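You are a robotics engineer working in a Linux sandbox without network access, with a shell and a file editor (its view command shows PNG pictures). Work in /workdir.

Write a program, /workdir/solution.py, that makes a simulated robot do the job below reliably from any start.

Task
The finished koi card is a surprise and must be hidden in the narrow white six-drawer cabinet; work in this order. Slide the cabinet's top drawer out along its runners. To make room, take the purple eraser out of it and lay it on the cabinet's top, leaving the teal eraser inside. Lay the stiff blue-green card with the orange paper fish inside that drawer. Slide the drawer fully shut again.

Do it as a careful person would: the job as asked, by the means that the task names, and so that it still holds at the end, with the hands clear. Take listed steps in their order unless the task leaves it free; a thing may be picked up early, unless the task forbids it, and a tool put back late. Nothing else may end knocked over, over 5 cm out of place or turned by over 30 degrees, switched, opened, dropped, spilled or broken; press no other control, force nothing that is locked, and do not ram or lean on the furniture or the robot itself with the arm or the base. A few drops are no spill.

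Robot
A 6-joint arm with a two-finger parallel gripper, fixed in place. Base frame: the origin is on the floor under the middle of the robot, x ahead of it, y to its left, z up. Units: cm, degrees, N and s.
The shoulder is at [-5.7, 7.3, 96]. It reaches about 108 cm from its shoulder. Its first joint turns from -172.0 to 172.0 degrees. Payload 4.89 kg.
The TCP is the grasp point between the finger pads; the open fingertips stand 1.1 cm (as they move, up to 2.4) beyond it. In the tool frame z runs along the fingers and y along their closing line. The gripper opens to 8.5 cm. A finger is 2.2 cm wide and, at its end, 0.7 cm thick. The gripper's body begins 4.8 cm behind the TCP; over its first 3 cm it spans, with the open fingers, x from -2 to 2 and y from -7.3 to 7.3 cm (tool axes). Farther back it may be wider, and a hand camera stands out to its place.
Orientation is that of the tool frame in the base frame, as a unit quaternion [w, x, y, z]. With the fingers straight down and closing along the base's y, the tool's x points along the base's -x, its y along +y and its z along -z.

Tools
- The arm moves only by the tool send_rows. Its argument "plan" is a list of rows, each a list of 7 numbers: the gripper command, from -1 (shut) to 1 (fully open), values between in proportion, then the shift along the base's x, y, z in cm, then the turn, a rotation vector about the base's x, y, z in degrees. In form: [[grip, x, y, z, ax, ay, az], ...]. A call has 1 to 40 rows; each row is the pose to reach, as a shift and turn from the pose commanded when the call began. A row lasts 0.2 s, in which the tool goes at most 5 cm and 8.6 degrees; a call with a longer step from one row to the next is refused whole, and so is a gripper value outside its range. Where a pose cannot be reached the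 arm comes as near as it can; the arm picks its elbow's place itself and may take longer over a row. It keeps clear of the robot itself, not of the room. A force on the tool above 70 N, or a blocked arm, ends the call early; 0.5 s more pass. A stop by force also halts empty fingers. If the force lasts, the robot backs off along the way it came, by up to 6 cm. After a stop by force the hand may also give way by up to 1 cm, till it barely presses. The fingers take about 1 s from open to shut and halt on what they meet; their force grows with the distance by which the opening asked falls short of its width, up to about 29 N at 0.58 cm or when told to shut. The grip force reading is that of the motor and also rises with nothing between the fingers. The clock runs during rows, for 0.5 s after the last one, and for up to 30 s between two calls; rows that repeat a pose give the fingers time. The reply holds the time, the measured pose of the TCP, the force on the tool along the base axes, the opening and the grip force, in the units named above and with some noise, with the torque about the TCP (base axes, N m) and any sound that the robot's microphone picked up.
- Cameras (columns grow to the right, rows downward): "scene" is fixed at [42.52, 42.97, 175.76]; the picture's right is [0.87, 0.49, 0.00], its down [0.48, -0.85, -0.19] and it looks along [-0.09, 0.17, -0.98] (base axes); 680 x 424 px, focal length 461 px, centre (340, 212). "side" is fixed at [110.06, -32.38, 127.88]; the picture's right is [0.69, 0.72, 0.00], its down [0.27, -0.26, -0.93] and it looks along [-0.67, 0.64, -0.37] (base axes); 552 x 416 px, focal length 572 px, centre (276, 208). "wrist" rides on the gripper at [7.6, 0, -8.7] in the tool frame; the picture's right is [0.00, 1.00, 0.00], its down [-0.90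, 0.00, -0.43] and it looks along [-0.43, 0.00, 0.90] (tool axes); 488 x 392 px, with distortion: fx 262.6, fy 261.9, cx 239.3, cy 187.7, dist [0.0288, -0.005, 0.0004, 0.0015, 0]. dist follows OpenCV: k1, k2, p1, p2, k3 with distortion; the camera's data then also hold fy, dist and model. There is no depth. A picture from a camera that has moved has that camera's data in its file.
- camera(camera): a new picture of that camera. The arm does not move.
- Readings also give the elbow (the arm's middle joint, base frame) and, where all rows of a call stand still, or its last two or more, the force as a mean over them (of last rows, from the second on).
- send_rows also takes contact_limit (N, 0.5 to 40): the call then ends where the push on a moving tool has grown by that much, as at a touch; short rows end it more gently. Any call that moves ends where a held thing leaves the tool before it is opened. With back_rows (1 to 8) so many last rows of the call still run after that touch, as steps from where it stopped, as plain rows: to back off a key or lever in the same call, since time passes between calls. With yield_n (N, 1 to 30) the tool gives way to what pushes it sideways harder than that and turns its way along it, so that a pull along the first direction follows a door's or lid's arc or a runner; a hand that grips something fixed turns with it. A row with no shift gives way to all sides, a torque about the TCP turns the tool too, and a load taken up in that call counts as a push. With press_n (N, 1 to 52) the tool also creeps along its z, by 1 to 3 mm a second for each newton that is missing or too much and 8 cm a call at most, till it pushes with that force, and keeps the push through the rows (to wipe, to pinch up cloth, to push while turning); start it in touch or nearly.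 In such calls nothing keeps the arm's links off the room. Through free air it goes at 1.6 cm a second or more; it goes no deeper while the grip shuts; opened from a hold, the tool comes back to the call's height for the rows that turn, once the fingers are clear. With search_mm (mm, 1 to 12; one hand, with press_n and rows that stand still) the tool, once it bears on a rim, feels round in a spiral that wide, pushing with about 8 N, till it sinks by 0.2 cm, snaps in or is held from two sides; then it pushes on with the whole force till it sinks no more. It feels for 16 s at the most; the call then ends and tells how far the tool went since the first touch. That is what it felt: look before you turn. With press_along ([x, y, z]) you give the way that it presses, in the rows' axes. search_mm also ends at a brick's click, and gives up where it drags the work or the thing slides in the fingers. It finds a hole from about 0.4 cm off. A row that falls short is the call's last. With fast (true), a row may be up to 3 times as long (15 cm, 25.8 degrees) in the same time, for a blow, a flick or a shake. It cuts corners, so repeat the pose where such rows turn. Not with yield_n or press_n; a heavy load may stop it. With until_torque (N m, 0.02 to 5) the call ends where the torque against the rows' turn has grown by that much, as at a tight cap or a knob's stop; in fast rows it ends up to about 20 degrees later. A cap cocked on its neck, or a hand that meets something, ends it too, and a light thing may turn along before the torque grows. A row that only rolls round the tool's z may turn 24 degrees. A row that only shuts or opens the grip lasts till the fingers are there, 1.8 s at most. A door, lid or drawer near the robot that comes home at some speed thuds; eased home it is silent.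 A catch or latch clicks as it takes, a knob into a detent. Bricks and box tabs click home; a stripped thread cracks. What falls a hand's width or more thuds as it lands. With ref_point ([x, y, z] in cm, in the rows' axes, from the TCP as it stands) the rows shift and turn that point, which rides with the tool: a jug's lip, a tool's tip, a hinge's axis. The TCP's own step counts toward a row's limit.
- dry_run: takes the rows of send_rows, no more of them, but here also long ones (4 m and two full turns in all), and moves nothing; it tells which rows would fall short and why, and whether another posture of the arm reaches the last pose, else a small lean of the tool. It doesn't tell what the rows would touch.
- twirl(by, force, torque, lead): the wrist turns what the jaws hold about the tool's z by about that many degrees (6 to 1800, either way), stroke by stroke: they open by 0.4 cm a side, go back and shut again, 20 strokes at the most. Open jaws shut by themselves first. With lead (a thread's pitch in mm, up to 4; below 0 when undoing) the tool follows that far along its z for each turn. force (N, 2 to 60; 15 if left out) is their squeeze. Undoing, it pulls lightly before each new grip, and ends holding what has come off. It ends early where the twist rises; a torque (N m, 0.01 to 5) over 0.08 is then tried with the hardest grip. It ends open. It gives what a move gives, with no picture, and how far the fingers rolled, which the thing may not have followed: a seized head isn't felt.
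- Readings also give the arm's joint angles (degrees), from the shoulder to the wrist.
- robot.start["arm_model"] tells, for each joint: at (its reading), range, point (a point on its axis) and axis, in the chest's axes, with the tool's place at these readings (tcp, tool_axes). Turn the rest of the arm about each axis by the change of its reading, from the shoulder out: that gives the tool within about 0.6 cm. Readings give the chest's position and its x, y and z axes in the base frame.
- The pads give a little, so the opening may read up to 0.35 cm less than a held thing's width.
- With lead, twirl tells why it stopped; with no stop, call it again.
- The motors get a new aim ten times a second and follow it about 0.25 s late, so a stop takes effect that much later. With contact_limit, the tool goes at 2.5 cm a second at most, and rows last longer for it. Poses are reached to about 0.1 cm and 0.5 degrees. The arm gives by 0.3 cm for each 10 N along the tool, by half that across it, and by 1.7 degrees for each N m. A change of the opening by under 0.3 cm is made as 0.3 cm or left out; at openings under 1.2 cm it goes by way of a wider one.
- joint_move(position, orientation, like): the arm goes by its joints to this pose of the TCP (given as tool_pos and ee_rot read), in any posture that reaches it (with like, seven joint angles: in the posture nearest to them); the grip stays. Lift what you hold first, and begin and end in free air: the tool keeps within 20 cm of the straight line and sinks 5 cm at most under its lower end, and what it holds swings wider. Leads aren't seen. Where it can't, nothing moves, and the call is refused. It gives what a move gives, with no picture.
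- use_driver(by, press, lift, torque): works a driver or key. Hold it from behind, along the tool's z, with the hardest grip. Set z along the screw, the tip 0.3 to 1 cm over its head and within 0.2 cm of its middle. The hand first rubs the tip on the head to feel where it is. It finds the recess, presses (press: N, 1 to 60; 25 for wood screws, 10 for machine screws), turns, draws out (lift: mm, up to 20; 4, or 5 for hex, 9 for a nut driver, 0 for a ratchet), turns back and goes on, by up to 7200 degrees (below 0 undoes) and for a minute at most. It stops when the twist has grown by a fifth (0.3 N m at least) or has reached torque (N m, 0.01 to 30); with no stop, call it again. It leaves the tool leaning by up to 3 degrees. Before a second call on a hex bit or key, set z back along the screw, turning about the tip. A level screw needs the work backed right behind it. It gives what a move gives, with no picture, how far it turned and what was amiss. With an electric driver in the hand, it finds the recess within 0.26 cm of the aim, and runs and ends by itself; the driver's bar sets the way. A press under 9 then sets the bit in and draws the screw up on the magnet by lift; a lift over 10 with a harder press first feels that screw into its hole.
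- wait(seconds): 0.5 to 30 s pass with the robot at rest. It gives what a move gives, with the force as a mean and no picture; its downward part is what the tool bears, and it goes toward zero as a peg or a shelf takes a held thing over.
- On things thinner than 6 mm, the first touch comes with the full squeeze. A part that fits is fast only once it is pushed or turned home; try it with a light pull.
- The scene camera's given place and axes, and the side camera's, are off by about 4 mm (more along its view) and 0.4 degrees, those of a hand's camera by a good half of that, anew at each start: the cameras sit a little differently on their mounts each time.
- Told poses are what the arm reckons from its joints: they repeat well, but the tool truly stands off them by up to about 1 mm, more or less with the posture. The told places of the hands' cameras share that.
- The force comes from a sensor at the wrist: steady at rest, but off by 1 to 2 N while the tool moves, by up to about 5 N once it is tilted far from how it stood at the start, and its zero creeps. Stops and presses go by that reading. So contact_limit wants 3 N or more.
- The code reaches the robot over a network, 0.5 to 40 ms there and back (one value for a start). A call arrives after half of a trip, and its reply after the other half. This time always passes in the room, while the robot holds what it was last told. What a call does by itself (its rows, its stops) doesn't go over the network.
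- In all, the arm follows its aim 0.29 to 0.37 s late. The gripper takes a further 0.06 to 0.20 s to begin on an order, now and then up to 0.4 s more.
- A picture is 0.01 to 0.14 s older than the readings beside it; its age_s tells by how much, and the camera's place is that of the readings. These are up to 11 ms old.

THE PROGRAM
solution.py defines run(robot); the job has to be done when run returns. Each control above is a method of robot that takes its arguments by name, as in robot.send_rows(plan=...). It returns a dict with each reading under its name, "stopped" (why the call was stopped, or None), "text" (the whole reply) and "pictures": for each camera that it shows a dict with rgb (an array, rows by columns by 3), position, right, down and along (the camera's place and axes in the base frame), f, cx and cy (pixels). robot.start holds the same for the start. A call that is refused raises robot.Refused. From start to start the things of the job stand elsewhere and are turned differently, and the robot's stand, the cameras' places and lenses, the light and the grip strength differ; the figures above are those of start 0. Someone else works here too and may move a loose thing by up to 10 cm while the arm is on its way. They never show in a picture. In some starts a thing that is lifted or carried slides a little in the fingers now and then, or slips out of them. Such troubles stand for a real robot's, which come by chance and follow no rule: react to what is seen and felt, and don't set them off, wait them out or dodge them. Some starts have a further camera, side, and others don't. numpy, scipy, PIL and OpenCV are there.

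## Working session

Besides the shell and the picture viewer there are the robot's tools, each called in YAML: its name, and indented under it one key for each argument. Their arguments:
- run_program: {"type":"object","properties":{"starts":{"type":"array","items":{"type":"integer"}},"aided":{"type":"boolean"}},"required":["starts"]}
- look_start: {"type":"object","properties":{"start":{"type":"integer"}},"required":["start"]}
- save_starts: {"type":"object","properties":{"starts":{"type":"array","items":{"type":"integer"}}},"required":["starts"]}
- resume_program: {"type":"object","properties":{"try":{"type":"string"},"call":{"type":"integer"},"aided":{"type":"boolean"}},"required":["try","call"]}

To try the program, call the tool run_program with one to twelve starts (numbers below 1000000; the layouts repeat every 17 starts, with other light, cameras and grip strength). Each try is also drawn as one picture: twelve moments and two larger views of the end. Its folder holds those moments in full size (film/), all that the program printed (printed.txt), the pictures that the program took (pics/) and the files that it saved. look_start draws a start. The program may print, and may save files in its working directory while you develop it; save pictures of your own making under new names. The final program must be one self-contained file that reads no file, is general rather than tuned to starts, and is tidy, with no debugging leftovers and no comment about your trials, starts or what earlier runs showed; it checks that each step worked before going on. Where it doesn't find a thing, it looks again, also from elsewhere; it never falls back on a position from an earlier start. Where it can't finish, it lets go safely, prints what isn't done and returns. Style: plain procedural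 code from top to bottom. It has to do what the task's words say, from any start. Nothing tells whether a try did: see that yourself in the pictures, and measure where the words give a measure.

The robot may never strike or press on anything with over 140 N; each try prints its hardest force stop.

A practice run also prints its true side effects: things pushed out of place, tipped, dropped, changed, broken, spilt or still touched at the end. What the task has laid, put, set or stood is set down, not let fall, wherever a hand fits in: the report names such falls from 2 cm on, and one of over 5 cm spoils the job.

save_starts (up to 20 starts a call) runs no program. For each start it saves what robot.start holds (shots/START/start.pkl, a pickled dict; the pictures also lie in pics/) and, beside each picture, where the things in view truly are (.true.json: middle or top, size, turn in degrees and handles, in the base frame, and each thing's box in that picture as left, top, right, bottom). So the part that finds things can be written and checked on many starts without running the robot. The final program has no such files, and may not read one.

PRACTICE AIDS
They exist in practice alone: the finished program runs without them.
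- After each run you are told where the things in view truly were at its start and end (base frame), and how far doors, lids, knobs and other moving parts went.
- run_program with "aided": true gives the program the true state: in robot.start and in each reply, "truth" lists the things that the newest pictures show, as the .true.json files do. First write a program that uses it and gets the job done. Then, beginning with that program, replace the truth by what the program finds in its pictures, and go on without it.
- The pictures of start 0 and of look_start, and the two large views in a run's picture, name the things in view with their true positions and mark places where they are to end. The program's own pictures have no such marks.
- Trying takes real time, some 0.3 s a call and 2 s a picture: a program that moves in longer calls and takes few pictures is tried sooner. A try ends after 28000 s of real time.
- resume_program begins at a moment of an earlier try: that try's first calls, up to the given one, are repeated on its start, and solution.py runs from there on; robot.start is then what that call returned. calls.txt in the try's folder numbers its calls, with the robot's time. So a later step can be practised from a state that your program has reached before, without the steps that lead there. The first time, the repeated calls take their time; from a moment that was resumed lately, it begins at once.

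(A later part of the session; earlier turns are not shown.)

run_program:
  starts: [41000,41001,41002,41003,41004,41005,41006,41007,41008,41009,41010,41011]
  aided: false

```text
start 41000: the program ran to its end; ended at 272 s after 101 calls; force stops 0; side effects: none; picture: runs/026_start41000/film.png
truly, at the start (base frame, cm): top paper cabinet drawer middle [32.0, 82.9, 62.6], slid to 0.0 (shut 0.0, open 36.5); paper cabinet top top [32.0, 92.1, 72.0], turned 0.0 degrees; koi slider card middle [30.7, 76.0, 72.2], turned -67.0 degrees; stamp platform middle [72.5, 56.5, 79.1], turned 0.0 degrees; stamp platform lid middle [72.5, 68.4, 89.4], turned to 105.0 degrees (shut -1.0, open 105.0)
truly, at the end (base frame, cm): top paper cabinet drawer middle [32.0, 82.9, 62.6], slid to -0.0 (shut 0.0, open 36.5); eraser middle [41.1, 81.6, 72.6], turned 16.0 degrees; paper cabinet top top [32.0, 92.1, 72.0], turned 0.0 degrees; koi slider card middle [37.9, 82.3, 60.1], turned -90.0 degrees; tape roll middle [32.0, 103.0, 74.3], turned 0.0 degrees; plywood square middle [64.0, 85.0, 78.2], turned 3.0 degrees; tape roll middle [25.6, 103.0, 74.3], turned 0.0 degrees; tape roll middle [38.4, 103.0, 74.3], turned 0.0 degrees; stamp platform lid middle [72.5, 68.4, 89.4], turned to 105.0 degrees (shut -1.0, open 105.0); tape stand middle [32.0, 103.0, 74.7], turned 0.0 degrees; marker cap middle [62.6, 98.3, 91.2], turned 0.0 degrees; paper koi middle [38.3, 86.4, 60.4], slid to 0.02 (shut 0.0, open 8.6); tape roll middle [19.2, 103.0, 74.3], turned 0.0 degrees; tape roll middle [44.8, 103.0, 74.3], turned 0.0 degrees; marker cap middle [60.2, 102.5, 91.2], turned 0.0 degrees; marker middle [62.6, 98.3, 85.8], turned 0.0 degrees
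truly, parts that move: top paper cabinet drawer slides from 0 (shut) to 365 (open) mm: 0 at the start, 0 to 363.2 on the way, -0 at the end; stamp platform lid turns from -1 (shut) to 105 (open) degrees: 105 at the start, 105 to 105 on the way, 105 at the end; paper koi slides from 0 (shut) to 86 (open) mm: 0 at the start, 0 to 0.2 on the way, 0.2 at the end; second paper cabinet drawer slides from 0 (shut) to 365 (open) mm: 0 at the start, 0 to 0 on the way, 0 at the end; third paper cabinet drawer slides from 0 (shut) to 365 (open) mm: 0 at the start, 0 to 0 on the way, 0 at the end; fourth paper cabinet drawer slides from 0 (shut) to 365 (open) mm: 0 at the start, 0 to 0 on the way, 0 at the end
Done: the purple eraser lies on the cabinet and the card is shut in the top drawer.

start 41001: the program ran to its end; ended at 257 s after 91 calls; force stops 0; side effects: none; picture: runs/026_start41001/film.png
truly, at the start (base frame, cm): top paper cabinet drawer middle [37.0, 82.9, 62.6], slid to 0.0 (shut 0.0, open 36.5); paper cabinet top top [37.0, 92.1, 72.0], turned 0.0 degrees; koi slider card middle [40.8, 81.5, 72.2], turned 67.0 degrees
truly, at the end (base frame, cm): top paper cabinet drawer middle [37.0, 82.9, 62.6], slid to -0.0 (shut 0.0, open 36.5); eraser middle [29.9, 85.6, 72.6], turned 165.0 degrees; paper cabinet top top [37.0, 92.1, 72.0], turned 0.0 degrees; koi slider card middle [44.1, 82.3, 60.1], turned -90.0 degrees; tape roll middle [37.0, 103.0, 74.3], turned 0.0 degrees; plywood square middle [69.0, 85.0, 78.2], turned 3.0 degrees; tape roll middle [30.6, 103.0, 74.3], turned 0.0 degrees; tape roll middle [43.4, 103.0, 74.3], turned 0.0 degrees; stamp platform lid middle [77.5, 68.4, 89.4], turned to 105.0 degrees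 (shut -1.0, open 105.0); tape stand middle [37.0, 103.0, 74.7], turned 0.0 degrees; marker cap middle [67.6, 98.3, 91.2], turned 0.0 degrees; tape roll middle [24.2, 103.0, 74.3], turned 0.0 degrees; paper koi middle [44.5, 86.4, 60.4], slid to 0.01 (shut 0.0, open 8.6); tape roll middle [49.8, 103.0, 74.3], turned 0.0 degrees; marker cap middle [65.2, 102.5, 91.2], turned 0.0 degrees; marker middle [67.6, 98.3, 85.8], turned 0.0 degrees
truly, parts that move: top paper cabinet drawer slides from 0 (shut) to 365 (open) mm: 0 at the start, 0 to 361.9 on the way, -0 at the end; paper koi slides from 0 (shut) to 86 (open) mm: 0 at the start, 0 to 0.1 on the way, 0.1 at the end; stamp platform lid turns from -1 (shut) to 105 (open) degrees: 105 at the start, 105 to 105 on the way, 105 at the end; second paper cabinet drawer slides from 0 (shut) to 365 (open) mm: 0 at the start, 0 to 0 on the way, 0 at the end; third paper cabinet drawer slides from 0 (shut) to 365 (open) mm: 0 at the start, 0 to 0 on the way, 0 at the end; fourth paper cabinet drawer slides from 0 (shut) to 365 (open) mm: 0 at the start, 0 to 0 on the way, 0 at the end
Done: the purple eraser lies on the cabinet and the card is shut in the top drawer.

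start 41002: the program ran to its end; ended at 261 s after 91 calls; force stops 0; side effects: none; picture: runs/026_start41002/film.png
truly, at the start (base frame, cm): top paper cabinet drawer middle [32.0, 87.9, 62.6], slid to 0.0 (shut 0.0, open 36.5); paper cabinet top top [32.0, 97.1, 72.0], turned 0.0 degrees; koi slider card middle [32.4, 89.0, 72.2], turned 10.0 degrees
truly, at the end (base frame, cm): top paper cabinet drawer middle [32.0, 87.9, 62.6], slid to 0.0 (shut 0.0, open 36.5); eraser middle [21.1, 80.2, 72.6], turned -49.0 degrees; paper cabinet top top [32.0, 97.1, 72.0], turned 0.0 degrees; koi slider card middle [38.6, 87.5, 60.1], turned -90.0 degrees; plywood square middle [64.0, 90.0, 78.2], turned 3.0 degrees; tape roll middle [32.0, 108.0, 74.3], turned 0.0 degrees; stamp platform lid middle [72.5, 73.4, 89.4], turned to 105.0 degrees (shut -1.0, open 105.0); tape roll middle [25.6, 108.0, 74.3], turned 0.0 degrees; tape roll middle [38.4, 108.0, 74.3], turned 0.0 degrees; marker cap middle [62.6, 103.3, 91.2], turned 0.0 degrees; tape stand middle [32.0, 108.0, 74.7], turned 0.0 degrees; paper koi middle [38.9, 91.6, 60.4], slid to 0.01 (shut 0.0, open 8.6); tape roll middle [19.2, 108.0, 74.3], turned 0.0 degrees; tape roll middle [44.8, 108.0, 74.3], turned 0.0 degrees; marker cap middle [60.2, 107.5, 91.2], turned 0.0 degrees; marker middle [62.6, 103.3, 85.8], turned 0.0 degrees
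truly, parts that move: top paper cabinet drawer slides from 0 (shut) to 365 (open) mm: 0 at the start, 0 to 361.7 on the way, 0 at the end; paper koi slides from 0 (shut) to 86 (open) mm: 0 at the start, 0 to 0.1 on the way, 0.1 at the end; stamp platform lid turns from -1 (shut) to 105 (open) degrees: 105 at the start, 105 to 105 on the way, 105 at the end; second paper cabinet drawer slides from 0 (shut) to 365 (open) mm: 0 at the start, 0 to 0 on the way, 0 at the end; third paper cabinet drawer slides from 0 (shut) to 365 (open) mm: 0 at the start, 0 to 0 on the way, 0 at the end; fourth paper cabinet drawer slides from 0 (shut) to 365 (open) mm: 0 at the start, 0 to 0 on the way, 0 at the end
Done: the purple eraser lies on the cabinet and the card is shut in the top drawer.

start 41003: the program ran to its end; ended at 238 s after 85 calls; force stops 0; side effects: none; picture: runs/026_start41003/film.png
truly, at the start (base frame, cm): top paper cabinet drawer middle [32.0, 77.9, 62.6], slid to 0.0 (shut 0.0, open 36.5); paper cabinet top top [32.0, 87.1, 72.0], turned 0.0 degrees; koi slider card middle [42.8, 70.7, 72.2], turned 0.0 degrees; paper koi middle [38.7, 71.0, 72.5], slid to 0.0 (shut 0.0, open 8.6); stamp platform lid middle [72.5, 63.4, 89.4], turned to 105.0 degrees (shut -1.0, open 105.0); stamp platform middle [72.5, 51.5, 79.1], turned 0.0 degrees
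truly, at the end (base frame, cm): top paper cabinet drawer middle [32.0, 77.9, 62.6], slid to -0.0 (shut 0.0, open 36.5); eraser middle [31.1, 82.8, 72.6], turned 144.0 degrees; paper cabinet top top [32.0, 87.1, 72.0], turned 0.0 degrees; koi slider card middle [37.8, 77.9, 60.1], turned -90.0 degrees; plywood square middle [64.0, 80.0, 78.2], turned 3.0 degrees; tape roll middle [32.0, 98.0, 74.3], turned 0.0 degrees; tape roll middle [38.4, 98.0, 74.3], turned 0.0 degrees; tape roll middle [25.6, 98.0, 74.3], turned 0.0 degrees; stamp platform lid middle [72.5, 63.4, 89.4], turned to 105.0 degrees (shut -1.0, open 105.0); marker cap middle [62.6, 93.3, 91.2], turned 0.0 degrees; tape stand middle [32.0, 98.0, 74.7], turned 0.0 degrees; tape roll middle [44.8, 98.0, 74.3], turned 0.0 degrees; paper koi middle [38.2, 82.0, 60.4], slid to 0.01 (shut 0.0, open 8.6); tape roll middle [19.2, 98.0, 74.3], turned 0.0 degrees; marker cap middle [60.2, 97.5, 91.2], turned 0.0 degrees; marker middle [62.6, 93.3, 85.8], turned 0.0 degrees
truly, parts that move: top paper cabinet drawer slides from 0 (shut) to 365 (open) mm: 0 at the start, 0 to 361.6 on the way, -0 at the end; paper koi slides from 0 (shut) to 86 (open) mm: 0 at the start, 0 to 0.1 on the way, 0.1 at the end; stamp platform lid turns from -1 (shut) to 105 (open) degrees: 105 at the start, 105 to 105 on the way, 105 at the end; second paper cabinet drawer slides from 0 (shut) to 365 (open) mm: 0 at the start, 0 to 0 on the way, 0 at the end; third paper cabinet drawer slides from 0 (shut) to 365 (open) mm: 0 at the start, 0 to 0 on the way, 0 at the end; fourth paper cabinet drawer slides from 0 (shut) to 365 (open) mm: 0 at the start, 0 to 0 on the way, 0 at the end
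Done: the purple eraser lies on the cabinet and the card is shut in the top drawer.

start 41004: the program ran to its end; ended at 258 s after 91 calls; force stops 0; side effects: none; picture: runs/026_start41004/film.png
truly, at the start (base frame, cm): top paper cabinet drawer middle [32.0, 87.9, 62.6], slid to 0.0 (shut 0.0, open 36.5); paper cabinet top top [32.0, 97.1, 72.0], turned 0.0 degrees; koi slider card middle [41.1, 81.3, 72.2], turned -35.0 degrees
truly, at the end (base frame, cm): top paper cabinet drawer middle [32.0, 87.9, 62.6], slid to -0.0 (shut 0.0, open 36.5); eraser middle [23.1, 86.4, 72.6], turned 37.0 degrees; paper cabinet top top [32.0, 97.1, 72.0], turned 0.0 degrees; koi slider card middle [38.2, 86.7, 60.1], turned -90.0 degrees; tape roll middle [32.0, 108.0, 74.3], turned 0.0 degrees; plywood square middle [64.0, 90.0, 78.2], turned 3.0 degrees; tape roll middle [25.6, 108.0, 74.3], turned 0.0 degrees; tape roll middle [38.4, 108.0, 74.3], turned 0.0 degrees; tape stand middle [32.0, 108.0, 74.7], turned 0.0 degrees; paper koi middle [38.5, 90.8, 60.4], slid to 0.02 (shut 0.0, open 8.6); tape roll middle [19.2, 108.0, 74.3], turned 0.0 degrees; tape roll middle [44.8, 108.0, 74.3], turned 0.0 degrees
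truly, parts that move: top paper cabinet drawer slides from 0 (shut) to 365 (open) mm: 0 at the start, 0 to 365 on the way, -0 at the end; paper koi slides from 0 (shut) to 86 (open) mm: 0 at the start, 0 to 0.2 on the way, 0.2 at the end; stamp platform lid turns from -1 (shut) to 105 (open) degrees: 105 at the start, 105 to 105 on the way, 105 at the end; second paper cabinet drawer slides from 0 (shut) to 365 (open) mm: 0 at the start, 0 to 0 on the way, 0 at the end; third paper cabinet drawer slides from 0 (shut) to 365 (open) mm: 0 at the start, 0 to 0 on the way, 0 at the end; fourth paper cabinet drawer slides from 0 (shut) to 365 (open) mm: 0 at the start, 0 to 0 on the way, 0 at the end
Done: the purple eraser lies on the cabinet and the card is shut in the top drawer.

start 41005: the program ran to its end; ended at 253 s after 91 calls; force stops 0; side effects: none; picture: runs/026_start41005/film.png
truly, at the start (base frame, cm): top paper cabinet drawer middle [32.0, 82.9, 62.6], slid to 0.0 (shut 0.0, open 36.5); paper cabinet top top [32.0, 92.1, 72.0], turned 0.0 degrees; koi slider card middle [28.0, 84.7, 72.2], turned -124.0 degrees
truly, at the end (base frame, cm): top paper cabinet drawer middle [32.0, 82.9, 62.6], slid to 0.0 (shut 0.0, open 36.5); eraser middle [41.1, 81.6, 72.6], turned -15.0 degrees; paper cabinet top top [32.0, 92.1, 72.0], turned 0.0 degrees; koi slider card middle [37.9, 82.7, 60.1], turned 90.0 degrees; paper koi middle [37.5, 78.6, 60.4], slid to 0.0 (shut 0.0, open 8.6); plywood square middle [64.0, 85.0, 78.2], turned 3.0 degrees; tape roll middle [32.0, 103.0, 74.3], turned 0.0 degrees; stamp platform lid middle [72.5, 68.4, 89.4], turned to 105.0 degrees (shut -1.0, open 105.0); tape roll middle [38.4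, 103.0, 74.3], turned 0.0 degrees; tape roll middle [25.6, 103.0, 74.3], turned 0.0 degrees; marker cap middle [62.6, 98.3, 91.2], turned 0.0 degrees; tape stand middle [32.0, 103.0, 74.7], turned 0.0 degrees; tape roll middle [44.8, 103.0, 74.3], turned 0.0 degrees; tape roll middle [19.2, 103.0, 74.3], turned 0.0 degrees; marker cap middle [60.2, 102.5, 91.2], turned 0.0 degrees; marker middle [62.6, 98.3, 85.8], turned 0.0 degrees
truly, parts that move: top paper cabinet drawer slides from 0 (shut) to 365 (open) mm: 0 at the start, 0 to 361.8 on the way, 0 at the end; paper koi slides from 0 (shut) to 86 (open) mm: 0 at the start, 0 to 0 on the way, 0 at the end; stamp platform lid turns from -1 (shut) to 105 (open) degrees: 105 at the start, 105 to 105 on the way, 105 at the end; second paper cabinet drawer slides from 0 (shut) to 365 (open) mm: 0 at the start, 0 to 0 on the way, 0 at the end; third paper cabinet drawer slides from 0 (shut) to 365 (open) mm: 0 at the start, 0 to 0 on the way, 0 at the end; fourth paper cabinet drawer slides from 0 (shut) to 365 (open) mm: 0 at the start, 0 to 0 on the way, 0 at the end
Done: the purple eraser lies on the cabinet and the card is shut in the top drawer.

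start 41006: the program ran to its end; ended at 265 s after 92 calls; force stops 0; side effects: none; picture: runs/026_start41006/film.png
truly, at the start (base frame, cm): top paper cabinet drawer middle [37.0, 82.9, 62.6], slid to 0.0 (shut 0.0, open 36.5); paper cabinet top top [37.0, 92.1, 72.0], turned 0.0 degrees; koi slider card middle [42.7, 75.4, 72.2], turned 96.0 degrees
truly, at the end (base frame, cm): top paper cabinet drawer middle [37.0, 82.9, 62.6], slid to -0.0 (shut 0.0, open 36.5); eraser middle [33.7, 87.1, 72.6], turned 169.0 degrees; paper cabinet top top [37.0, 92.1, 72.0], turned 0.0 degrees; koi slider card middle [43.7, 82.0, 60.1], turned 90.0 degrees; paper koi middle [43.3, 77.9, 60.4], slid to 0.01 (shut 0.0, open 8.6); plywood square middle [69.0, 85.0, 78.2], turned 3.0 degrees; tape roll middle [37.0, 103.0, 74.3], turned 0.0 degrees; tape roll middle [30.6, 103.0, 74.3], turned 0.0 degrees; stamp platform lid middle [77.5, 68.4, 89.4], turned to 105.0 degrees (shut -1.0, open 105.0); tape roll middle [43.4, 103.0, 74.3], turned 0.0 degrees; tape stand middle [37.0, 103.0, 74.7], turned 0.0 degrees; marker cap middle [67.6, 98.3, 91.2], turned 0.0 degrees; tape roll middle [24.2, 103.0, 74.3], turned 0.0 degrees; tape roll middle [49.8, 103.0, 74.3], turned 0.0 degrees; marker cap middle [65.2, 102.5, 91.2], turned 0.0 degrees; marker middle [67.6, 98.3, 85.8], turned 0.0 degrees
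truly, parts that move: top paper cabinet drawer slides from 0 (shut) to 365 (open) mm: 0 at the start, 0 to 365 on the way, -0 at the end; paper koi slides from 0 (shut) to 86 (open) mm: 0 at the start, 0 to 0.3 on the way, 0.1 at the end; stamp platform lid turns from -1 (shut) to 105 (open) degrees: 105 at the start, 105 to 105 on the way, 105 at the end; second paper cabinet drawer slides from 0 (shut) to 365 (open) mm: 0 at the start, 0 to 0 on the way, 0 at the end; third paper cabinet drawer slides from 0 (shut) to 365 (open) mm: 0 at the start, 0 to 0 on the way, 0 at the end; fourth paper cabinet drawer slides from 0 (shut) to 365 (open) mm: 0 at the start, 0 to 0 on the way, 0 at the end
Done: the purple eraser lies on the cabinet and the card is shut in the top drawer.

start 41007: the program ran to its end; ended at 261 s after 92 calls; force stops 0; side effects: none; picture: runs/026_start41007/film.png
truly, at the start (base frame, cm): top paper cabinet drawer middle [32.0, 77.9, 62.6], slid to 0.0 (shut 0.0, open 36.5); paper cabinet top top [32.0, 87.1, 72.0], turned 0.0 degrees; koi slider card middle [27.8, 83.8, 72.2], turned -70.0 degrees; paper koi middle [26.7, 87.8, 72.5], slid to 0.0 (shut 0.0, open 8.6)
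truly, at the end (base frame, cm): top paper cabinet drawer middle [32.0, 77.9, 62.6], slid to -0.0 (shut 0.0, open 36.5); eraser middle [37.0, 72.4, 72.6], turned 164.0 degrees; paper cabinet top top [32.0, 87.1, 72.0], turned 0.0 degrees; koi slider card middle [38.7, 77.8, 60.1], turned -90.0 degrees; plywood square middle [64.0, 80.0, 78.2], turned 3.0 degrees; stamp platform lid middle [72.5, 63.4, 89.4], turned to 105.0 degrees (shut -1.0, open 105.0); tape roll middle [32.0, 98.0, 74.3], turned 0.0 degrees; tape roll middle [38.4, 98.0, 74.3], turned 0.0 degrees; tape roll middle [25.6, 98.0, 74.3], turned 0.0 degrees; marker cap middle [62.6, 93.3, 91.2], turned 0.0 degrees; tape stand middle [32.0, 98.0, 74.7], turned 0.0 degrees; paper koi middle [39.1, 81.9, 60.4], slid to 0.01 (shut 0.0, open 8.6); tape roll middle [44.8, 98.0, 74.3], turned 0.0 degrees; marker cap middle [60.2, 97.5, 91.2], turned 0.0 degrees; tape roll middle [19.2, 98.0, 74.3], turned 0.0 degrees; marker middle [62.6, 93.3, 85.8], turned 0.0 degrees
truly, parts that move: top paper cabinet drawer slides from 0 (shut) to 365 (open) mm: 0 at the start, 0 to 365 on the way, -0 at the end; paper koi slides from 0 (shut) to 86 (open) mm: 0 at the start, 0 to 0.1 on the way, 0.1 at the end; stamp platform lid turns from -1 (shut) to 105 (open) degrees: 105 at the start, 105 to 105 on the way, 105 at the end; second paper cabinet drawer slides from 0 (shut) to 365 (open) mm: 0 at the start, 0 to 0 on the way, 0 at the end; third paper cabinet drawer slides from 0 (shut) to 365 (open) mm: 0 at the start, 0 to 0 on the way, 0 at the end; fourth paper cabinet drawer slides from 0 (shut) to 365 (open) mm: 0 at the start, 0 to 0 on the way, 0 at the end
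Done: the purple eraser lies on the cabinet and the card is shut in the top drawer.

start 41008: the program ran to its end; ended at 260 s after 91 calls; force stops 0; side effects: none; picture: runs/026_start41008/film.png
truly, at the start (base frame, cm): top paper cabinet drawer middle [32.0, 82.9, 62.6], slid to 0.0 (shut 0.0, open 36.5); paper cabinet top top [32.0, 92.1, 72.0], turned 0.0 degrees; koi slider card middle [21.8, 85.1, 72.2], turned 2.0 degrees; paper koi middle [17.7, 85.4, 72.5], slid to 0.0 (shut 0.0, open 8.6)
truly, at the end (base frame, cm): top paper cabinet drawer middle [32.0, 82.9, 62.6], slid to -0.0 (shut 0.0, open 36.5); eraser middle [36.8, 81.4, 72.6], turned -168.0 degrees; paper cabinet top top [32.0, 92.1, 72.0], turned 0.0 degrees; koi slider card middle [37.5, 82.3, 60.1], turned -90.0 degrees; tape roll middle [32.0, 103.0, 74.3], turned 0.0 degrees; plywood square middle [64.0, 85.0, 78.2], turned 3.0 degrees; tape roll middle [25.6, 103.0, 74.3], turned 0.0 degrees; tape roll middle [38.4, 103.0, 74.3], turned 0.0 degrees; stamp platform lid middle [72.5, 68.4, 89.4], turned to 105.0 degrees (shut -1.0, open 105.0); tape stand middle [32.0, 103.0, 74.7], turned 0.0 degrees; marker cap middle [62.6, 98.3, 91.2], turned 0.0 degrees; tape roll middle [19.2, 103.0, 74.3], turned 0.0 degrees; tape roll middle [44.8, 103.0, 74.3], turned 0.0 degrees; marker cap middle [60.2, 102.5, 91.2], turned 0.0 degrees; marker middle [62.6, 98.3, 85.8], turned 0.0 degrees
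truly, parts that move: top paper cabinet drawer slides from 0 (shut) to 365 (open) mm: 0 at the start, 0 to 363.1 on the way, -0 at the end; paper koi slides from 0 (shut) to 86 (open) mm: 0 at the start, 0 to 0.1 on the way, 0.1 at the end; stamp platform lid turns from -1 (shut) to 105 (open) degrees: 105 at the start, 105 to 105 on the way, 105 at the end; second paper cabinet drawer slides from 0 (shut) to 365 (open) mm: 0 at the start, 0 to 0 on the way, 0 at the end; third paper cabinet drawer slides from 0 (shut) to 365 (open) mm: 0 at the start, 0 to 0 on the way, 0 at the end; fourth paper cabinet drawer slides from 0 (shut) to 365 (open) mm: 0 at the start, 0 to 0 on the way, 0 at the end
Done: the purple eraser lies on the cabinet and the card is shut in the top drawer.

start 41009: the program ran to its end; ended at 264 s after 92 calls; force stops 0; side effects: none; picture: runs/026_start41009/film.png
truly, at the start (base frame, cm): top paper cabinet drawer middle [37.0, 82.9, 62.6], slid to 0.0 (shut 0.0, open 36.5); paper cabinet top top [37.0, 92.1, 72.0], turned 0.0 degrees; koi slider card middle [34.3, 85.1, 72.2], turned -3.0 degrees; paper koi middle [30.2, 85.7, 72.5], slid to 0.0 (shut 0.0, open 8.6)
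truly, at the end (base frame, cm): top paper cabinet drawer middle [37.0, 82.9, 62.6], slid to 0.0 (shut 0.0, open 36.5); eraser middle [48.1, 81.7, 72.6], turned 120.0 degrees; paper cabinet top top [37.0, 92.1, 72.0], turned 0.0 degrees; koi slider card middle [43.4, 82.7, 60.1], turned -90.0 degrees; plywood square middle [69.0, 85.0, 78.2], turned 3.0 degrees; tape roll middle [37.0, 103.0, 74.3], turned 0.0 degrees; stamp platform lid middle [77.5, 68.4, 89.4], turned to 105.0 degrees (shut -1.0, open 105.0); tape roll middle [43.4, 103.0, 74.3], turned 0.0 degrees; tape roll middle [30.6, 103.0, 74.3], turned 0.0 degrees; marker cap middle [67.6, 98.3, 91.2], turned 0.0 degrees; tape stand middle [37.0, 103.0, 74.7], turned 0.0 degrees; paper koi middle [43.8, 86.8, 60.4], slid to 0.02 (shut 0.0, open 8.6); tape roll middle [49.8, 103.0, 74.3], turned 0.0 degrees; marker cap middle [65.2, 102.5, 91.2], turned 0.0 degrees; tape roll middle [24.2, 103.0, 74.3], turned 0.0 degrees; marker middle [67.6, 98.3, 85.8], turned 0.0 degrees
truly, parts that move: top paper cabinet drawer slides from 0 (shut) to 365 (open) mm: 0 at the start, 0 to 362.6 on the way, 0 at the end; paper koi slides from 0 (shut) to 86 (open) mm: 0 at the start, 0 to 0.2 on the way, 0.2 at the end; stamp platform lid turns from -1 (shut) to 105 (open) degrees: 105 at the start, 105 to 105 on the way, 105 at the end; second paper cabinet drawer slides from 0 (shut) to 365 (open) mm: 0 at the start, 0 to 0 on the way, 0 at the end; third paper cabinet drawer slides from 0 (shut) to 365 (open) mm: 0 at the start, 0 to 0 on the way, 0 at the end; fourth paper cabinet drawer slides from 0 (shut) to 365 (open) mm: 0 at the start, 0 to 0 on the way, 0 at the end
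Done: the purple eraser lies on the cabinet and the card is shut in the top drawer.

start 41010: the program ran to its end; ended at 283 s after 100 calls; force stops 0; side effects: none; picture: runs/026_start41010/film.png
truly, at the start (base frame, cm): top paper cabinet drawer middle [81.3, 36.0, 62.6], slid to 0.0 (shut 0.0, open 36.5); paper cabinet top top [87.7, 42.5, 72.0], turned -45.0 degrees; koi slider card middle [79.5, 29.4, 72.2], turned -106.0 degrees
truly, at the end (base frame, cm): top paper cabinet drawer middle [81.3, 36.0, 62.6], slid to -0.0 (shut 0.0, open 36.5); eraser middle [78.9, 40.7, 72.6], turned -132.0 degrees; paper cabinet top top [87.7, 42.5, 72.0], turned -45.0 degrees; koi slider card middle [85.7, 30.8, 60.1], turned -135.0 degrees; plywood square middle [105.4, 14.9, 78.2], turned -42.0 degrees; tape roll middle [95.4, 50.2, 74.3], turned -45.0 degrees; stamp platform lid middle [99.6, -2.9, 89.4], turned to 105.0 degrees (shut -1.0, open 105.0); tape roll middle [90.9, 54.8, 74.3], turned -45.0 degrees; tape roll middle [100.0, 45.7, 74.3], turned -45.0 degrees; marker cap middle [113.8, 25.3, 91.2], turned -45.0 degrees; tape stand middle [95.4, 50.2, 74.7], turned -45.0 degrees; paper koi middle [88.8, 33.5, 60.4], slid to 0.02 (shut 0.0, open 8.6); tape roll middle [86.4, 59.3, 74.3], turned -45.0 degrees; tape roll middle [104.5, 41.2, 74.3], turned -45.0 degrees; marker cap middle [115.0, 30.0, 91.2], turned -45.0 degrees; marker middle [113.8, 25.3, 85.8], turned -45.0 degrees
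truly, parts that move: top paper cabinet drawer slides from 0 (shut) to 365 (open) mm: 0 at the start, 0 to 365 on the way, -0 at the end; paper koi slides from 0 (shut) to 86 (open) mm: 0 at the start, 0 to 0.2 on the way, 0.2 at the end; stamp platform lid turns from -1 (shut) to 105 (open) degrees: 105 at the start, 105 to 105 on the way, 105 at the end; second paper cabinet drawer slides from 0 (shut) to 365 (open) mm: 0 at the start, 0 to 0 on the way, 0 at the end; third paper cabinet drawer slides from 0 (shut) to 365 (open) mm: 0 at the start, 0 to 0 on the way, 0 at the end; fourth paper cabinet drawer slides from 0 (shut) to 365 (open) mm: 0 at the start, 0 to 0 on the way, 0 at the end
Done: the purple eraser lies on the cabinet and the card is shut in the top drawer.

start 41011: the program ran to its end; ended at 260 s after 92 calls; force stops 0; side effects: none; picture: runs/026_start41011/film.png
truly, at the start (base frame, cm): top paper cabinet drawer middle [27.0, 82.9, 62.6], slid to 0.0 (shut 0.0, open 36.5); paper cabinet top top [27.0, 92.1, 72.0], turned 0.0 degrees; koi slider card middle [36.7, 77.6, 72.2], turned -117.0 degrees; paper koi middle [38.9, 81.1, 72.5], slid to 0.0 (shut 0.0, open 8.6); stamp platform lid middle [67.5, 68.4, 89.4], turned to 105.0 degrees (shut -1.0, open 105.0); stamp platform middle [67.5, 56.5, 79.1], turned 0.0 degrees
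truly, at the end (base frame, cm): top paper cabinet drawer middle [27.0, 82.9, 62.6], slid to 0.0 (shut 0.0, open 36.5); eraser middle [25.9, 87.5, 72.6], turned 121.0 degrees; paper cabinet top top [27.0, 92.1, 72.0], turned 0.0 degrees; koi slider card middle [32.8, 82.5, 60.1], turned 90.0 degrees; paper koi middle [32.4, 78.4, 60.4], slid to 0.0 (shut 0.0, open 8.6); plywood square middle [59.0, 85.0, 78.2], turned 3.0 degrees; tape roll middle [27.0, 103.0, 74.3], turned 0.0 degrees; stamp platform lid middle [67.5, 68.4, 89.4], turned to 105.0 degrees (shut -1.0, open 105.0); tape roll middle [33.4, 103.0, 74.3], turned 0.0 degrees; tape roll middle [20.6, 103.0, 74.3], turned 0.0 degrees; marker cap middle [57.6, 98.3, 91.2], turned 0.0 degrees; tape stand middle [27.0, 103.0, 74.7], turned 0.0 degrees; tape roll middle [39.8, 103.0, 74.3], turned 0.0 degrees; tape roll middle [14.2, 103.0, 74.3], turned 0.0 degrees; marker cap middle [55.2, 102.5, 91.2], turned 0.0 degrees; marker middle [57.6, 98.3, 85.8], turned 0.0 degrees
truly, parts that move: top paper cabinet drawer slides from 0 (shut) to 365 (open) mm: 0 at the start, 0 to 364.2 on the way, 0 at the end; paper koi slides from 0 (shut) to 86 (open) mm: 0 at the start, 0 to 0 on the way, 0 at the end; stamp platform lid turns from -1 (shut) to 105 (open) degrees: 105 at the start, 105 to 105 on the way, 105 at the end; second paper cabinet drawer slides from 0 (shut) to 365 (open) mm: 0 at the start, 0 to 0 on the way, 0 at the end; third paper cabinet drawer slides from 0 (shut) to 365 (open) mm: 0 at the start, 0 to 0 on the way, 0 at the end; fourth paper cabinet drawer slides from 0 (shut) to 365 (open) mm: 0 at the start, 0 to 0 on the way, 0 at the end
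Done: the purple eraser lies on the cabinet and the card is shut in the top drawer.
```

```bash
cd /workdir && ls runs/026_start41000/pics | head -40 | paste -sd' '; python3 - <<'P'
import glob,re
from PIL import Image, ImageDraw
D=sorted(glob.glob('/workdir/runs/022_*')+glob.glob('/workdir/runs/025_*')+glob.glob('/workdir/runs/026_*'))
sheet=Image.new('RGB',(9*160,4*220))
for k,d in enumerate(D):
    L=[l.split() for l in open(d+'/calls.txt')]
    s=''.join({'send_rows':'s','camera':'C','joint_move':'J','dry_run':'d'}.get(l[-1],'?') for l in L)
    lay=[len(m) for m in re.findall(r'JJsC(s+)JJ',s)]
    picks=len(re.findall(r'Cd+s{3,4}C',s)); drags=len(re.findall(r'sCs{3,4}C(?=sss|s)',s))
    if '026' in d or lay!=[13] or picks!=1: print(d.split('start')[-1], 'lay',lay,'picks',picks, s if (lay!=[13] or picks!=1 or len(s)>95) and '026' in d else '')
    pics=sorted(glob.glob(d+'/pics/*wrist.png'))
    im=Image.open(pics[-2]).crop((120,20,370,364)).resize((160,220)); ImageDraw.Draw(im).text((3,3),d.split('start')[-1],fill='red')
    sheet.paste(im,(k%9*160,k//9*220))
sheet.save('/workdir/dev/last_drawers.png')
P
```

```text
000_scene.json 000_scene.png 000_side.json 000_side.png 000_wrist.json 000_wrist.png 001_scene.json 001_scene.png 003_wrist.json 003_wrist.png 023_wrist.json 023_wrist.png 025_wrist.json 025_wrist.png 032_wrist.json 032_wrist.png 044_wrist.json 044_wrist.png 047_wrist.json 047_wrist.png 052_wrist.json 052_wrist.png 057_wrist.json 057_wrist.png 060_wrist.json 060_wrist.png 064_wrist.json 064_wrist.png 069_wrist.json 069_wrist.png 072_wrist.json 072_wrist.png 076_wrist.json 076_wrist.png 081_wrist.json 081_wrist.png 084_wrist.json 084_wrist.png 090_wrist.json 090_wrist.png
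3000 lay [7] picks 1 
3005 lay [8] picks 2 
3009 lay [8] picks 2 
3011 lay [8] picks 1 
3013 lay [13] picks 2 
3029 lay [8] picks 1 
3032 lay [6] picks 1 
41000 lay [13] picks 1 CsCdssssssssssssCsCdsssCssssssssCsCsssCsssCsCsssCsssCsCsssCsssCsCsJJsCsssssssssssssJJsCsCsssssssssssC
41001 lay [13] picks 1 
41002 lay [13] picks 1 
41003 lay [13] picks 1 
41004 lay [13] picks 1 
41005 lay [13] picks 1 
41006 lay [13] picks 1 
41007 lay [13] picks 1 
41008 lay [13] picks 1 
41009 lay [13] picks 1 
41010 lay [13] picks 1 CsCdssssssssssssCsCdssssCsCssssssssssssssCsCsssCsssCsCsssCsssCsCsJJsCsssssssssssssJJsCsCsssssssssssC
41011 lay [13] picks 1 
```

View /workdir/dev/last_drawers.png

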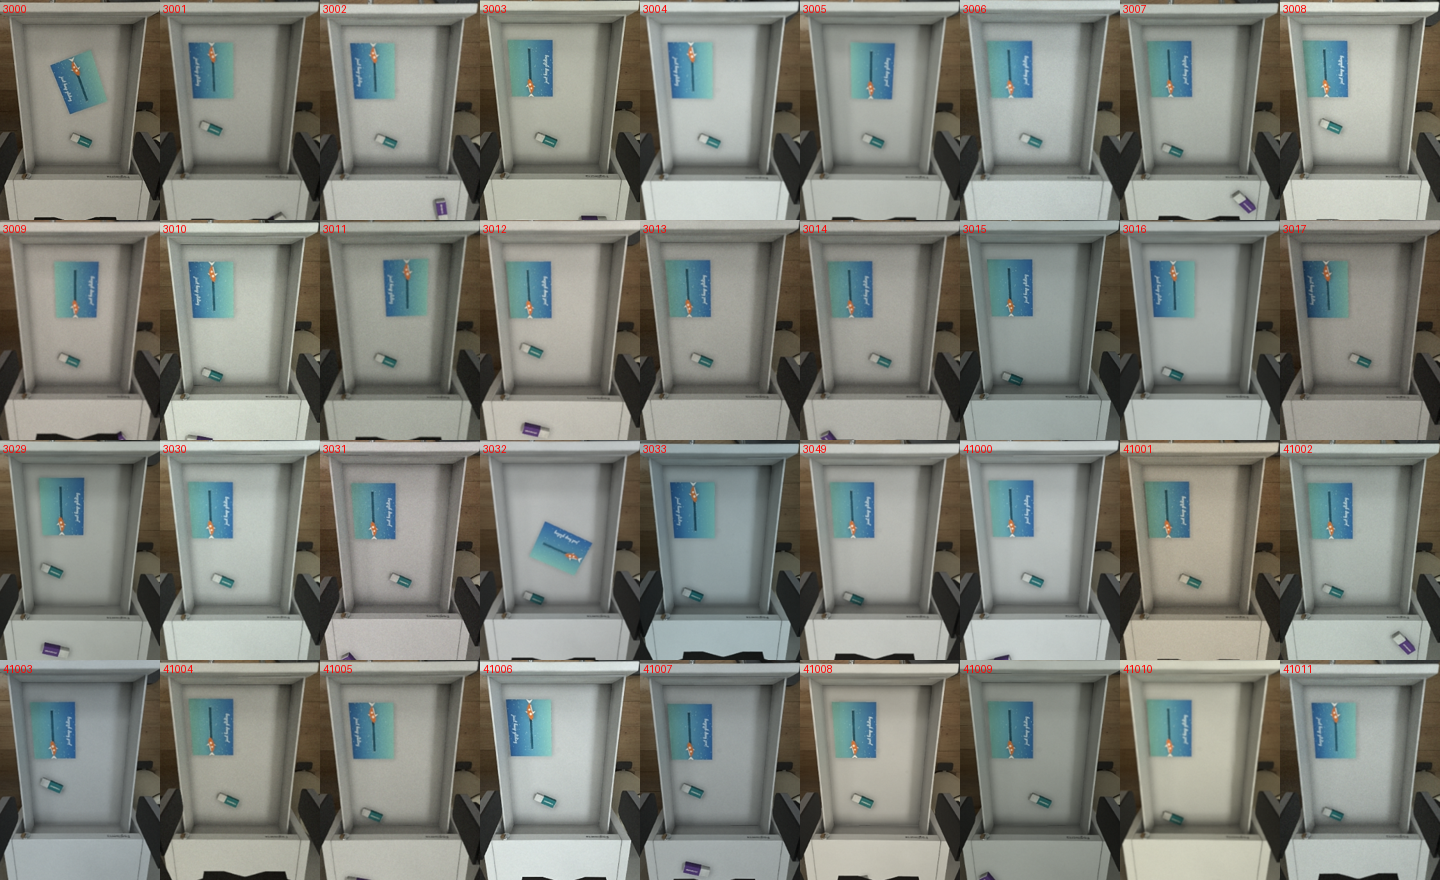

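```bash
cd /workdir && python3 - <<'P'
import re
for d in ('022_start3005','022_start3009','025_start3013','025_start3029','025_start3032'):
    L=[l.split() for l in open(f'/workdir/runs/{d}/calls.txt')]
    s=''.join({'send_rows':'s','camera':'C','joint_move':'J','dry_run':'d'}.get(l[-1],'?') for l in L)
    print(d, 'card call', L[s.rindex('JJ')-2][0], 'first call no', L[0][0])
P
cat > solution.py <<'P'
def run(robot):
    print(robot.start['tool_pos'], robot.start['gripper_width'], robot.start['stopped'])
P
```

```text
022_start3005 card call 77 first call no 1
022_start3009 card call 77 first call no 1
025_start3013 card call 87 first call no 1
025_start3029 card call 67 first call no 1
025_start3032 card call 74 first call no 1
```

resume_program:
  try: "022_start3005"
  call: 27

```text
start 3005: the program ran to its end; ended at 74 s after 0 calls; force stops 0; side effects: none; picture: runs/027_start3005/film.png
truly, at the start (base frame, cm): top paper cabinet drawer middle [32.0, 82.9, 62.6], slid to 0.0 (shut 0.0, open 36.5); paper cabinet top top [32.0, 92.1, 72.0], turned 0.0 degrees; koi slider card middle [30.7, 76.0, 72.2], turned -67.0 degrees
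truly, at the end (base frame, cm): top paper cabinet drawer middle [32.0, 46.7, 62.6], slid to 36.22 (shut 0.0, open 36.5); eraser middle [33.8, 45.3, 60.5], turned 16.0 degrees; paper cabinet top top [32.0, 92.1, 72.0], turned 0.0 degrees; koi slider card middle [30.7, 76.0, 72.2], turned -67.0 degrees; top paper cabinet drawer inside top [32.0, 55.0, 59.9], turned 0.0 degrees; eraser middle [32.8, 65.8, 60.5], turned -26.0 degrees; paper koi middle [29.4, 79.9, 72.5], slid to 0.0 (shut 0.0, open 8.6); second paper cabinet drawer middle [32.0, 82.9, 51.3], slid to 0.0 (shut 0.0, open 36.5); stamp platform middle [72.5, 56.5, 79.1], turned 0.0 degrees
truly, parts that move: top paper cabinet drawer slides from 0 (shut) to 365 (open) mm: 0 at the start, 0 to 362.2 on the way, 362.2 at the end; paper koi slides from 0 (shut) to 86 (open) mm: 0 at the start, 0 to 0 on the way, 0 at the end; stamp platform lid turns from -1 (shut) to 105 (open) degrees: 105 at the start, 105 to 105 on the way, 105 at the end; second paper cabinet drawer slides from 0 (shut) to 365 (open) mm: 0 at the start, 0 to 0 on the way, 0 at the end; third paper cabinet drawer slides from 0 (shut) to 365 (open) mm: 0 at the start, 0 to 0 on the way, 0 at the end; fourth paper cabinet drawer slides from 0 (shut) to 365 (open) mm: 0 at the start, 0 to 0 on the way, 0 at the end
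[33.88, 45.34, 67.23] 0.0 stopped in row 6: the held thing left the tool; the commanded pose is now the measured one
```

resume_program:
  try: "022_start3009"
  call: 27

```text
start 3009: the program ran to its end; ended at 75 s after 0 calls; force stops 0; side effects: none; picture: runs/028_start3009/film.png
truly, at the start (base frame, cm): top paper cabinet drawer middle [32.0, 87.9, 62.6], slid to 0.0 (shut 0.0, open 36.5); paper cabinet top top [32.0, 97.1, 72.0], turned 0.0 degrees; koi slider card middle [41.1, 81.3, 72.2], turned -35.0 degrees
truly, at the end (base frame, cm): top paper cabinet drawer middle [32.0, 51.6, 62.6], slid to 36.35 (shut 0.0, open 36.5); eraser middle [28.2, 61.1, 60.5], turned 37.0 degrees; paper cabinet top top [32.0, 97.1, 72.0], turned 0.0 degrees; koi slider card middle [41.1, 81.3, 72.2], turned -35.0 degrees; top paper cabinet drawer inside top [32.0, 59.9, 59.9], turned 0.0 degrees; eraser middle [34.3, 70.7, 60.5], turned -25.0 degrees; paper koi middle [38.0, 84.0, 72.5], slid to 0.0 (shut 0.0, open 8.6); second paper cabinet drawer middle [32.0, 87.9, 51.3], slid to 0.0 (shut 0.0, open 36.5); stamp platform middle [72.5, 61.5, 79.1], turned 0.0 degrees; third paper cabinet drawer middle [32.0, 87.9, 40.0], slid to 0.0 (shut 0.0, open 36.5)
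truly, parts that move: top paper cabinet drawer slides from 0 (shut) to 365 (open) mm: 0 at the start, 0 to 363.5 on the way, 363.5 at the end; paper koi slides from 0 (shut) to 86 (open) mm: 0 at the start, 0 to 0 on the way, 0 at the end; stamp platform lid turns from -1 (shut) to 105 (open) degrees: 105 at the start, 105 to 105 on the way, 105 at the end; second paper cabinet drawer slides from 0 (shut) to 365 (open) mm: 0 at the start, 0 to 0 on the way, 0 at the end; third paper cabinet drawer slides from 0 (shut) to 365 (open) mm: 0 at the start, 0 to 0 on the way, 0 at the end; fourth paper cabinet drawer slides from 0 (shut) to 365 (open) mm: 0 at the start, 0 to 0 on the way, 0 at the end
[28.22, 61.21, 75.54] 0.0 stopped in row 14: the held thing left the tool; the commanded pose is now the measured one
```

resume_program:
  try: "025_start3013"
  call: 28

```text
start 3013: the program ran to its end; ended at 77 s after 0 calls; force stops 0; side effects: none; picture: runs/029_start3013/film.png
truly, at the start (base frame, cm): top paper cabinet drawer middle [32.0, 82.9, 62.6], slid to 0.0 (shut 0.0, open 36.5); paper cabinet top top [32.0, 92.1, 72.0], turned 0.0 degrees; koi slider card middle [21.8, 85.1, 72.2], turned 2.0 degrees; stamp platform middle [72.5, 56.5, 79.1], turned 0.0 degrees
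truly, at the end (base frame, cm): top paper cabinet drawer middle [32.0, 46.7, 62.6], slid to 36.2 (shut 0.0, open 36.5); eraser middle [25.1, 53.4, 60.5], turned -155.0 degrees; paper cabinet top top [32.0, 92.1, 72.0], turned 0.0 degrees; koi slider card middle [21.8, 85.1, 72.2], turned 2.0 degrees; top paper cabinet drawer inside top [32.0, 55.0, 59.9], turned 0.0 degrees; eraser middle [35.9, 65.8, 60.5], turned -25.0 degrees; paper koi middle [17.7, 85.4, 72.5], slid to 0.0 (shut 0.0, open 8.6); second paper cabinet drawer middle [32.0, 82.9, 51.3], slid to 0.0 (shut 0.0, open 36.5)
truly, parts that move: top paper cabinet drawer slides from 0 (shut) to 365 (open) mm: 0 at the start, 0 to 362 on the way, 362 at the end; paper koi slides from 0 (shut) to 86 (open) mm: 0 at the start, 0 to 0 on the way, 0 at the end; stamp platform lid turns from -1 (shut) to 105 (open) degrees: 105 at the start, 105 to 105 on the way, 105 at the end; second paper cabinet drawer slides from 0 (shut) to 365 (open) mm: 0 at the start, 0 to 0 on the way, 0 at the end; third paper cabinet drawer slides from 0 (shut) to 365 (open) mm: 0 at the start, 0 to 0 on the way, 0 at the end; fourth paper cabinet drawer slides from 0 (shut) to 365 (open) mm: 0 at the start, 0 to 0 on the way, 0 at the end
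[26.38, 56.28, 76.66] 0.0 stopped in row 8: the held thing left the tool; the commanded pose is now the measured one
```

resume_program:
  try: "022_start3005"
  call: 77

```text
start 3005: the program ran to its end; ended at 188 s after 0 calls; force stops 0; side effects: slider card is still touched; eraser was dropped, not set down; eraser was let fall 14 cm into its place; picture: runs/030_start3005/film.png
truly, at the start (base frame, cm): top paper cabinet drawer middle [32.0, 82.9, 62.6], slid to 0.0 (shut 0.0, open 36.5); paper cabinet top top [32.0, 92.1, 72.0], turned 0.0 degrees; koi slider card middle [30.7, 76.0, 72.2], turned -67.0 degrees
truly, at the end (base frame, cm): top paper cabinet drawer middle [32.0, 46.7, 62.6], slid to 36.22 (shut 0.0, open 36.5); eraser middle [33.9, 45.4, 60.5], turned 19.0 degrees; paper cabinet top top [32.0, 92.1, 72.0], turned 0.0 degrees; koi slider card middle [37.7, 46.5, 64.9], turned -147.0 degrees; top paper cabinet drawer inside top [32.0, 55.0, 59.9], turned 0.0 degrees; paper koi middle [41.0, 48.1, 63.1], slid to -0.0 (shut 0.0, open 8.6); eraser middle [32.8, 65.8, 60.5], turned -26.0 degrees; second paper cabinet drawer middle [32.0, 82.9, 51.3], slid to 0.0 (shut 0.0, open 36.5)
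truly, parts that move: top paper cabinet drawer slides from 0 (shut) to 365 (open) mm: 0 at the start, 0 to 362.2 on the way, 362.2 at the end; paper koi slides from 0 (shut) to 86 (open) mm: 0 at the start, 0 to 0 on the way, -0 at the end; second paper cabinet drawer slides from 0 (shut) to 365 (open) mm: 0 at the start, 0 to 0 on the way, 0 at the end; stamp platform lid turns from -1 (shut) to 105 (open) degrees: 105 at the start, 105 to 105 on the way, 105 at the end; third paper cabinet drawer slides from 0 (shut) to 365 (open) mm: 0 at the start, 0 to 0 on the way, 0 at the end
[29.16, 46.24, 71.11] 0.32 stopped in row 13: the force on the tool changed by as much as was asked; the commanded pose now lies on the row's line, as far along as the tool got
```

resume_program:
  try: "022_start3009"
  call: 77

```text
start 3009: the program ran to its end; ended at 202 s after 0 calls; force stops 0; side effects: slider card is still touched; eraser was dropped, not set down; eraser was let fall 14 cm into its place; picture: runs/031_start3009/film.png
truly, at the start (base frame, cm): top paper cabinet drawer middle [32.0, 87.9, 62.6], slid to 0.0 (shut 0.0, open 36.5); paper cabinet top top [32.0, 97.1, 72.0], turned 0.0 degrees; koi slider card middle [41.1, 81.3, 72.2], turned -35.0 degrees
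truly, at the end (base frame, cm): top paper cabinet drawer middle [32.0, 51.6, 62.6], slid to 36.35 (shut 0.0, open 36.5); eraser middle [25.3, 65.1, 60.5], turned -5.0 degrees; paper cabinet top top [32.0, 97.1, 72.0], turned 0.0 degrees; koi slider card middle [39.5, 51.0, 64.9], turned -91.0 degrees; top paper cabinet drawer inside top [32.0, 59.9, 59.9], turned 0.0 degrees; paper koi middle [40.1, 55.1, 64.8], slid to 0.01 (shut 0.0, open 8.6); eraser middle [34.3, 70.7, 60.5], turned -25.0 degrees; stamp platform middle [72.5, 61.5, 79.1], turned 0.0 degrees; second paper cabinet drawer middle [32.0, 87.9, 51.3], slid to 0.0 (shut 0.0, open 36.5)
truly, parts that move: top paper cabinet drawer slides from 0 (shut) to 365 (open) mm: 0 at the start, 0 to 363.5 on the way, 363.5 at the end; paper koi slides from 0 (shut) to 86 (open) mm: 0 at the start, 0 to 0.1 on the way, 0.1 at the end; second paper cabinet drawer slides from 0 (shut) to 365 (open) mm: 0 at the start, 0 to 0 on the way, 0 at the end; third paper cabinet drawer slides from 0 (shut) to 365 (open) mm: 0 at the start, 0 to 0 on the way, 0 at the end; fourth paper cabinet drawer slides from 0 (shut) to 365 (open) mm: 0 at the start, 0 to 0 on the way, 0 at the end; stamp platform lid turns from -1 (shut) to 105 (open) degrees: 105 at the start, 105 to 105 on the way, 105 at the end
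[35.47, 51.0, 68.88] 0.36 None
```

resume_program:
  try: "025_start3029"
  call: 67

```text
start 3029: the program ran to its end; ended at 172 s after 0 calls; force stops 0; side effects: none; picture: runs/032_start3029/film.png
truly, at the start (base frame, cm): top paper cabinet drawer middle [32.0, 77.9, 62.6], slid to 0.0 (shut 0.0, open 36.5); paper cabinet top top [32.0, 87.1, 72.0], turned 0.0 degrees; koi slider card middle [27.8, 83.8, 72.2], turned -70.0 degrees; paper koi middle [26.7, 87.8, 72.5], slid to 0.0 (shut 0.0, open 8.6)
truly, at the end (base frame, cm): top paper cabinet drawer middle [32.0, 41.7, 62.6], slid to 36.2 (shut 0.0, open 36.5); eraser middle [36.9, 72.5, 72.6], turned 164.0 degrees; paper cabinet top top [32.0, 87.1, 72.0], turned 0.0 degrees; koi slider card middle [35.8, 40.5, 60.1], turned -90.0 degrees; top paper cabinet drawer inside top [32.0, 50.0, 59.9], turned 0.0 degrees; paper koi middle [36.1, 44.5, 60.4], slid to 0.07 (shut 0.0, open 8.6); eraser middle [39.0, 57.6, 60.5], turned -25.0 degrees; second paper cabinet drawer middle [32.0, 77.9, 51.3], slid to 0.0 (shut 0.0, open 36.5); stamp platform middle [72.5, 51.5, 79.1], turned 0.0 degrees
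truly, parts that move: top paper cabinet drawer slides from 0 (shut) to 365 (open) mm: 0 at the start, 0 to 362 on the way, 362 at the end; paper koi slides from 0 (shut) to 86 (open) mm: 0 at the start, 0 to 0.7 on the way, 0.7 at the end; stamp platform lid turns from -1 (shut) to 105 (open) degrees: 105 at the start, 105 to 105 on the way, 105 at the end; second paper cabinet drawer slides from 0 (shut) to 365 (open) mm: 0 at the start, 0 to 0 on the way, 0 at the end; third paper cabinet drawer slides from 0 (shut) to 365 (open) mm: 0 at the start, 0 to 0 on the way, 0 at the end; fourth paper cabinet drawer slides from 0 (shut) to 365 (open) mm: 0 at the start, 0 to 0 on the way, 0 at the end
[32.88, 41.21, 69.78] 0.0 stopped in row 17: the held thing left the tool; the commanded pose is now the measured one
```

resume_program:
  try: "025_start3032"
  call: 74

```text
start 3032: the program ran to its end; ended at 189 s after 0 calls; force stops 0; side effects: none; picture: runs/033_start3032/film.png
truly, at the start (base frame, cm): top paper cabinet drawer middle [81.3, 36.0, 62.6], slid to 0.0 (shut 0.0, open 36.5); paper cabinet top top [87.7, 42.5, 72.0], turned -45.0 degrees; koi slider card middle [79.5, 29.4, 72.2], turned -106.0 degrees; paper koi middle [81.1, 33.2, 72.5], slid to 0.0 (shut 0.0, open 8.6)
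truly, at the end (base frame, cm): top paper cabinet drawer middle [55.5, 10.3, 62.6], slid to 36.37 (shut 0.0, open 36.5); eraser middle [79.1, 40.5, 72.6], turned -133.0 degrees; paper cabinet top top [87.7, 42.5, 72.0], turned -45.0 degrees; koi slider card middle [62.1, 18.1, 60.1], turned -70.0 degrees; top paper cabinet drawer inside top [61.4, 16.2, 59.9], turned -45.0 degrees; paper koi middle [61.3, 21.5, 60.4], slid to 0.61 (shut 0.0, open 8.6); eraser middle [78.3, 23.2, 60.5], turned -70.0 degrees; second paper cabinet drawer middle [81.3, 36.0, 51.3], slid to 0.0 (shut 0.0, open 36.5); stamp platform middle [91.2, -11.3, 79.1], turned -45.0 degrees
truly, parts that move: top paper cabinet drawer slides from 0 (shut) to 365 (open) mm: 0 at the start, 0 to 363.7 on the way, 363.7 at the end; paper koi slides from 0 (shut) to 86 (open) mm: 0 at the start, 0 to 6.1 on the way, 6.1 at the end; stamp platform lid turns from -1 (shut) to 105 (open) degrees: 105 at the start, 105 to 105 on the way, 105 at the end; second paper cabinet drawer slides from 0 (shut) to 365 (open) mm: 0 at the start, 0 to 0 on the way, 0 at the end; third paper cabinet drawer slides from 0 (shut) to 365 (open) mm: 0 at the start, 0 to 0 on the way, 0 at the end; fourth paper cabinet drawer slides from 0 (shut) to 365 (open) mm: 0 at the start, 0 to 0 on the way, 0 at the end
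[57.64, 14.48, 77.66] 0.0 stopped in row 30: the held thing left the tool; the commanded pose is now the measured one
```

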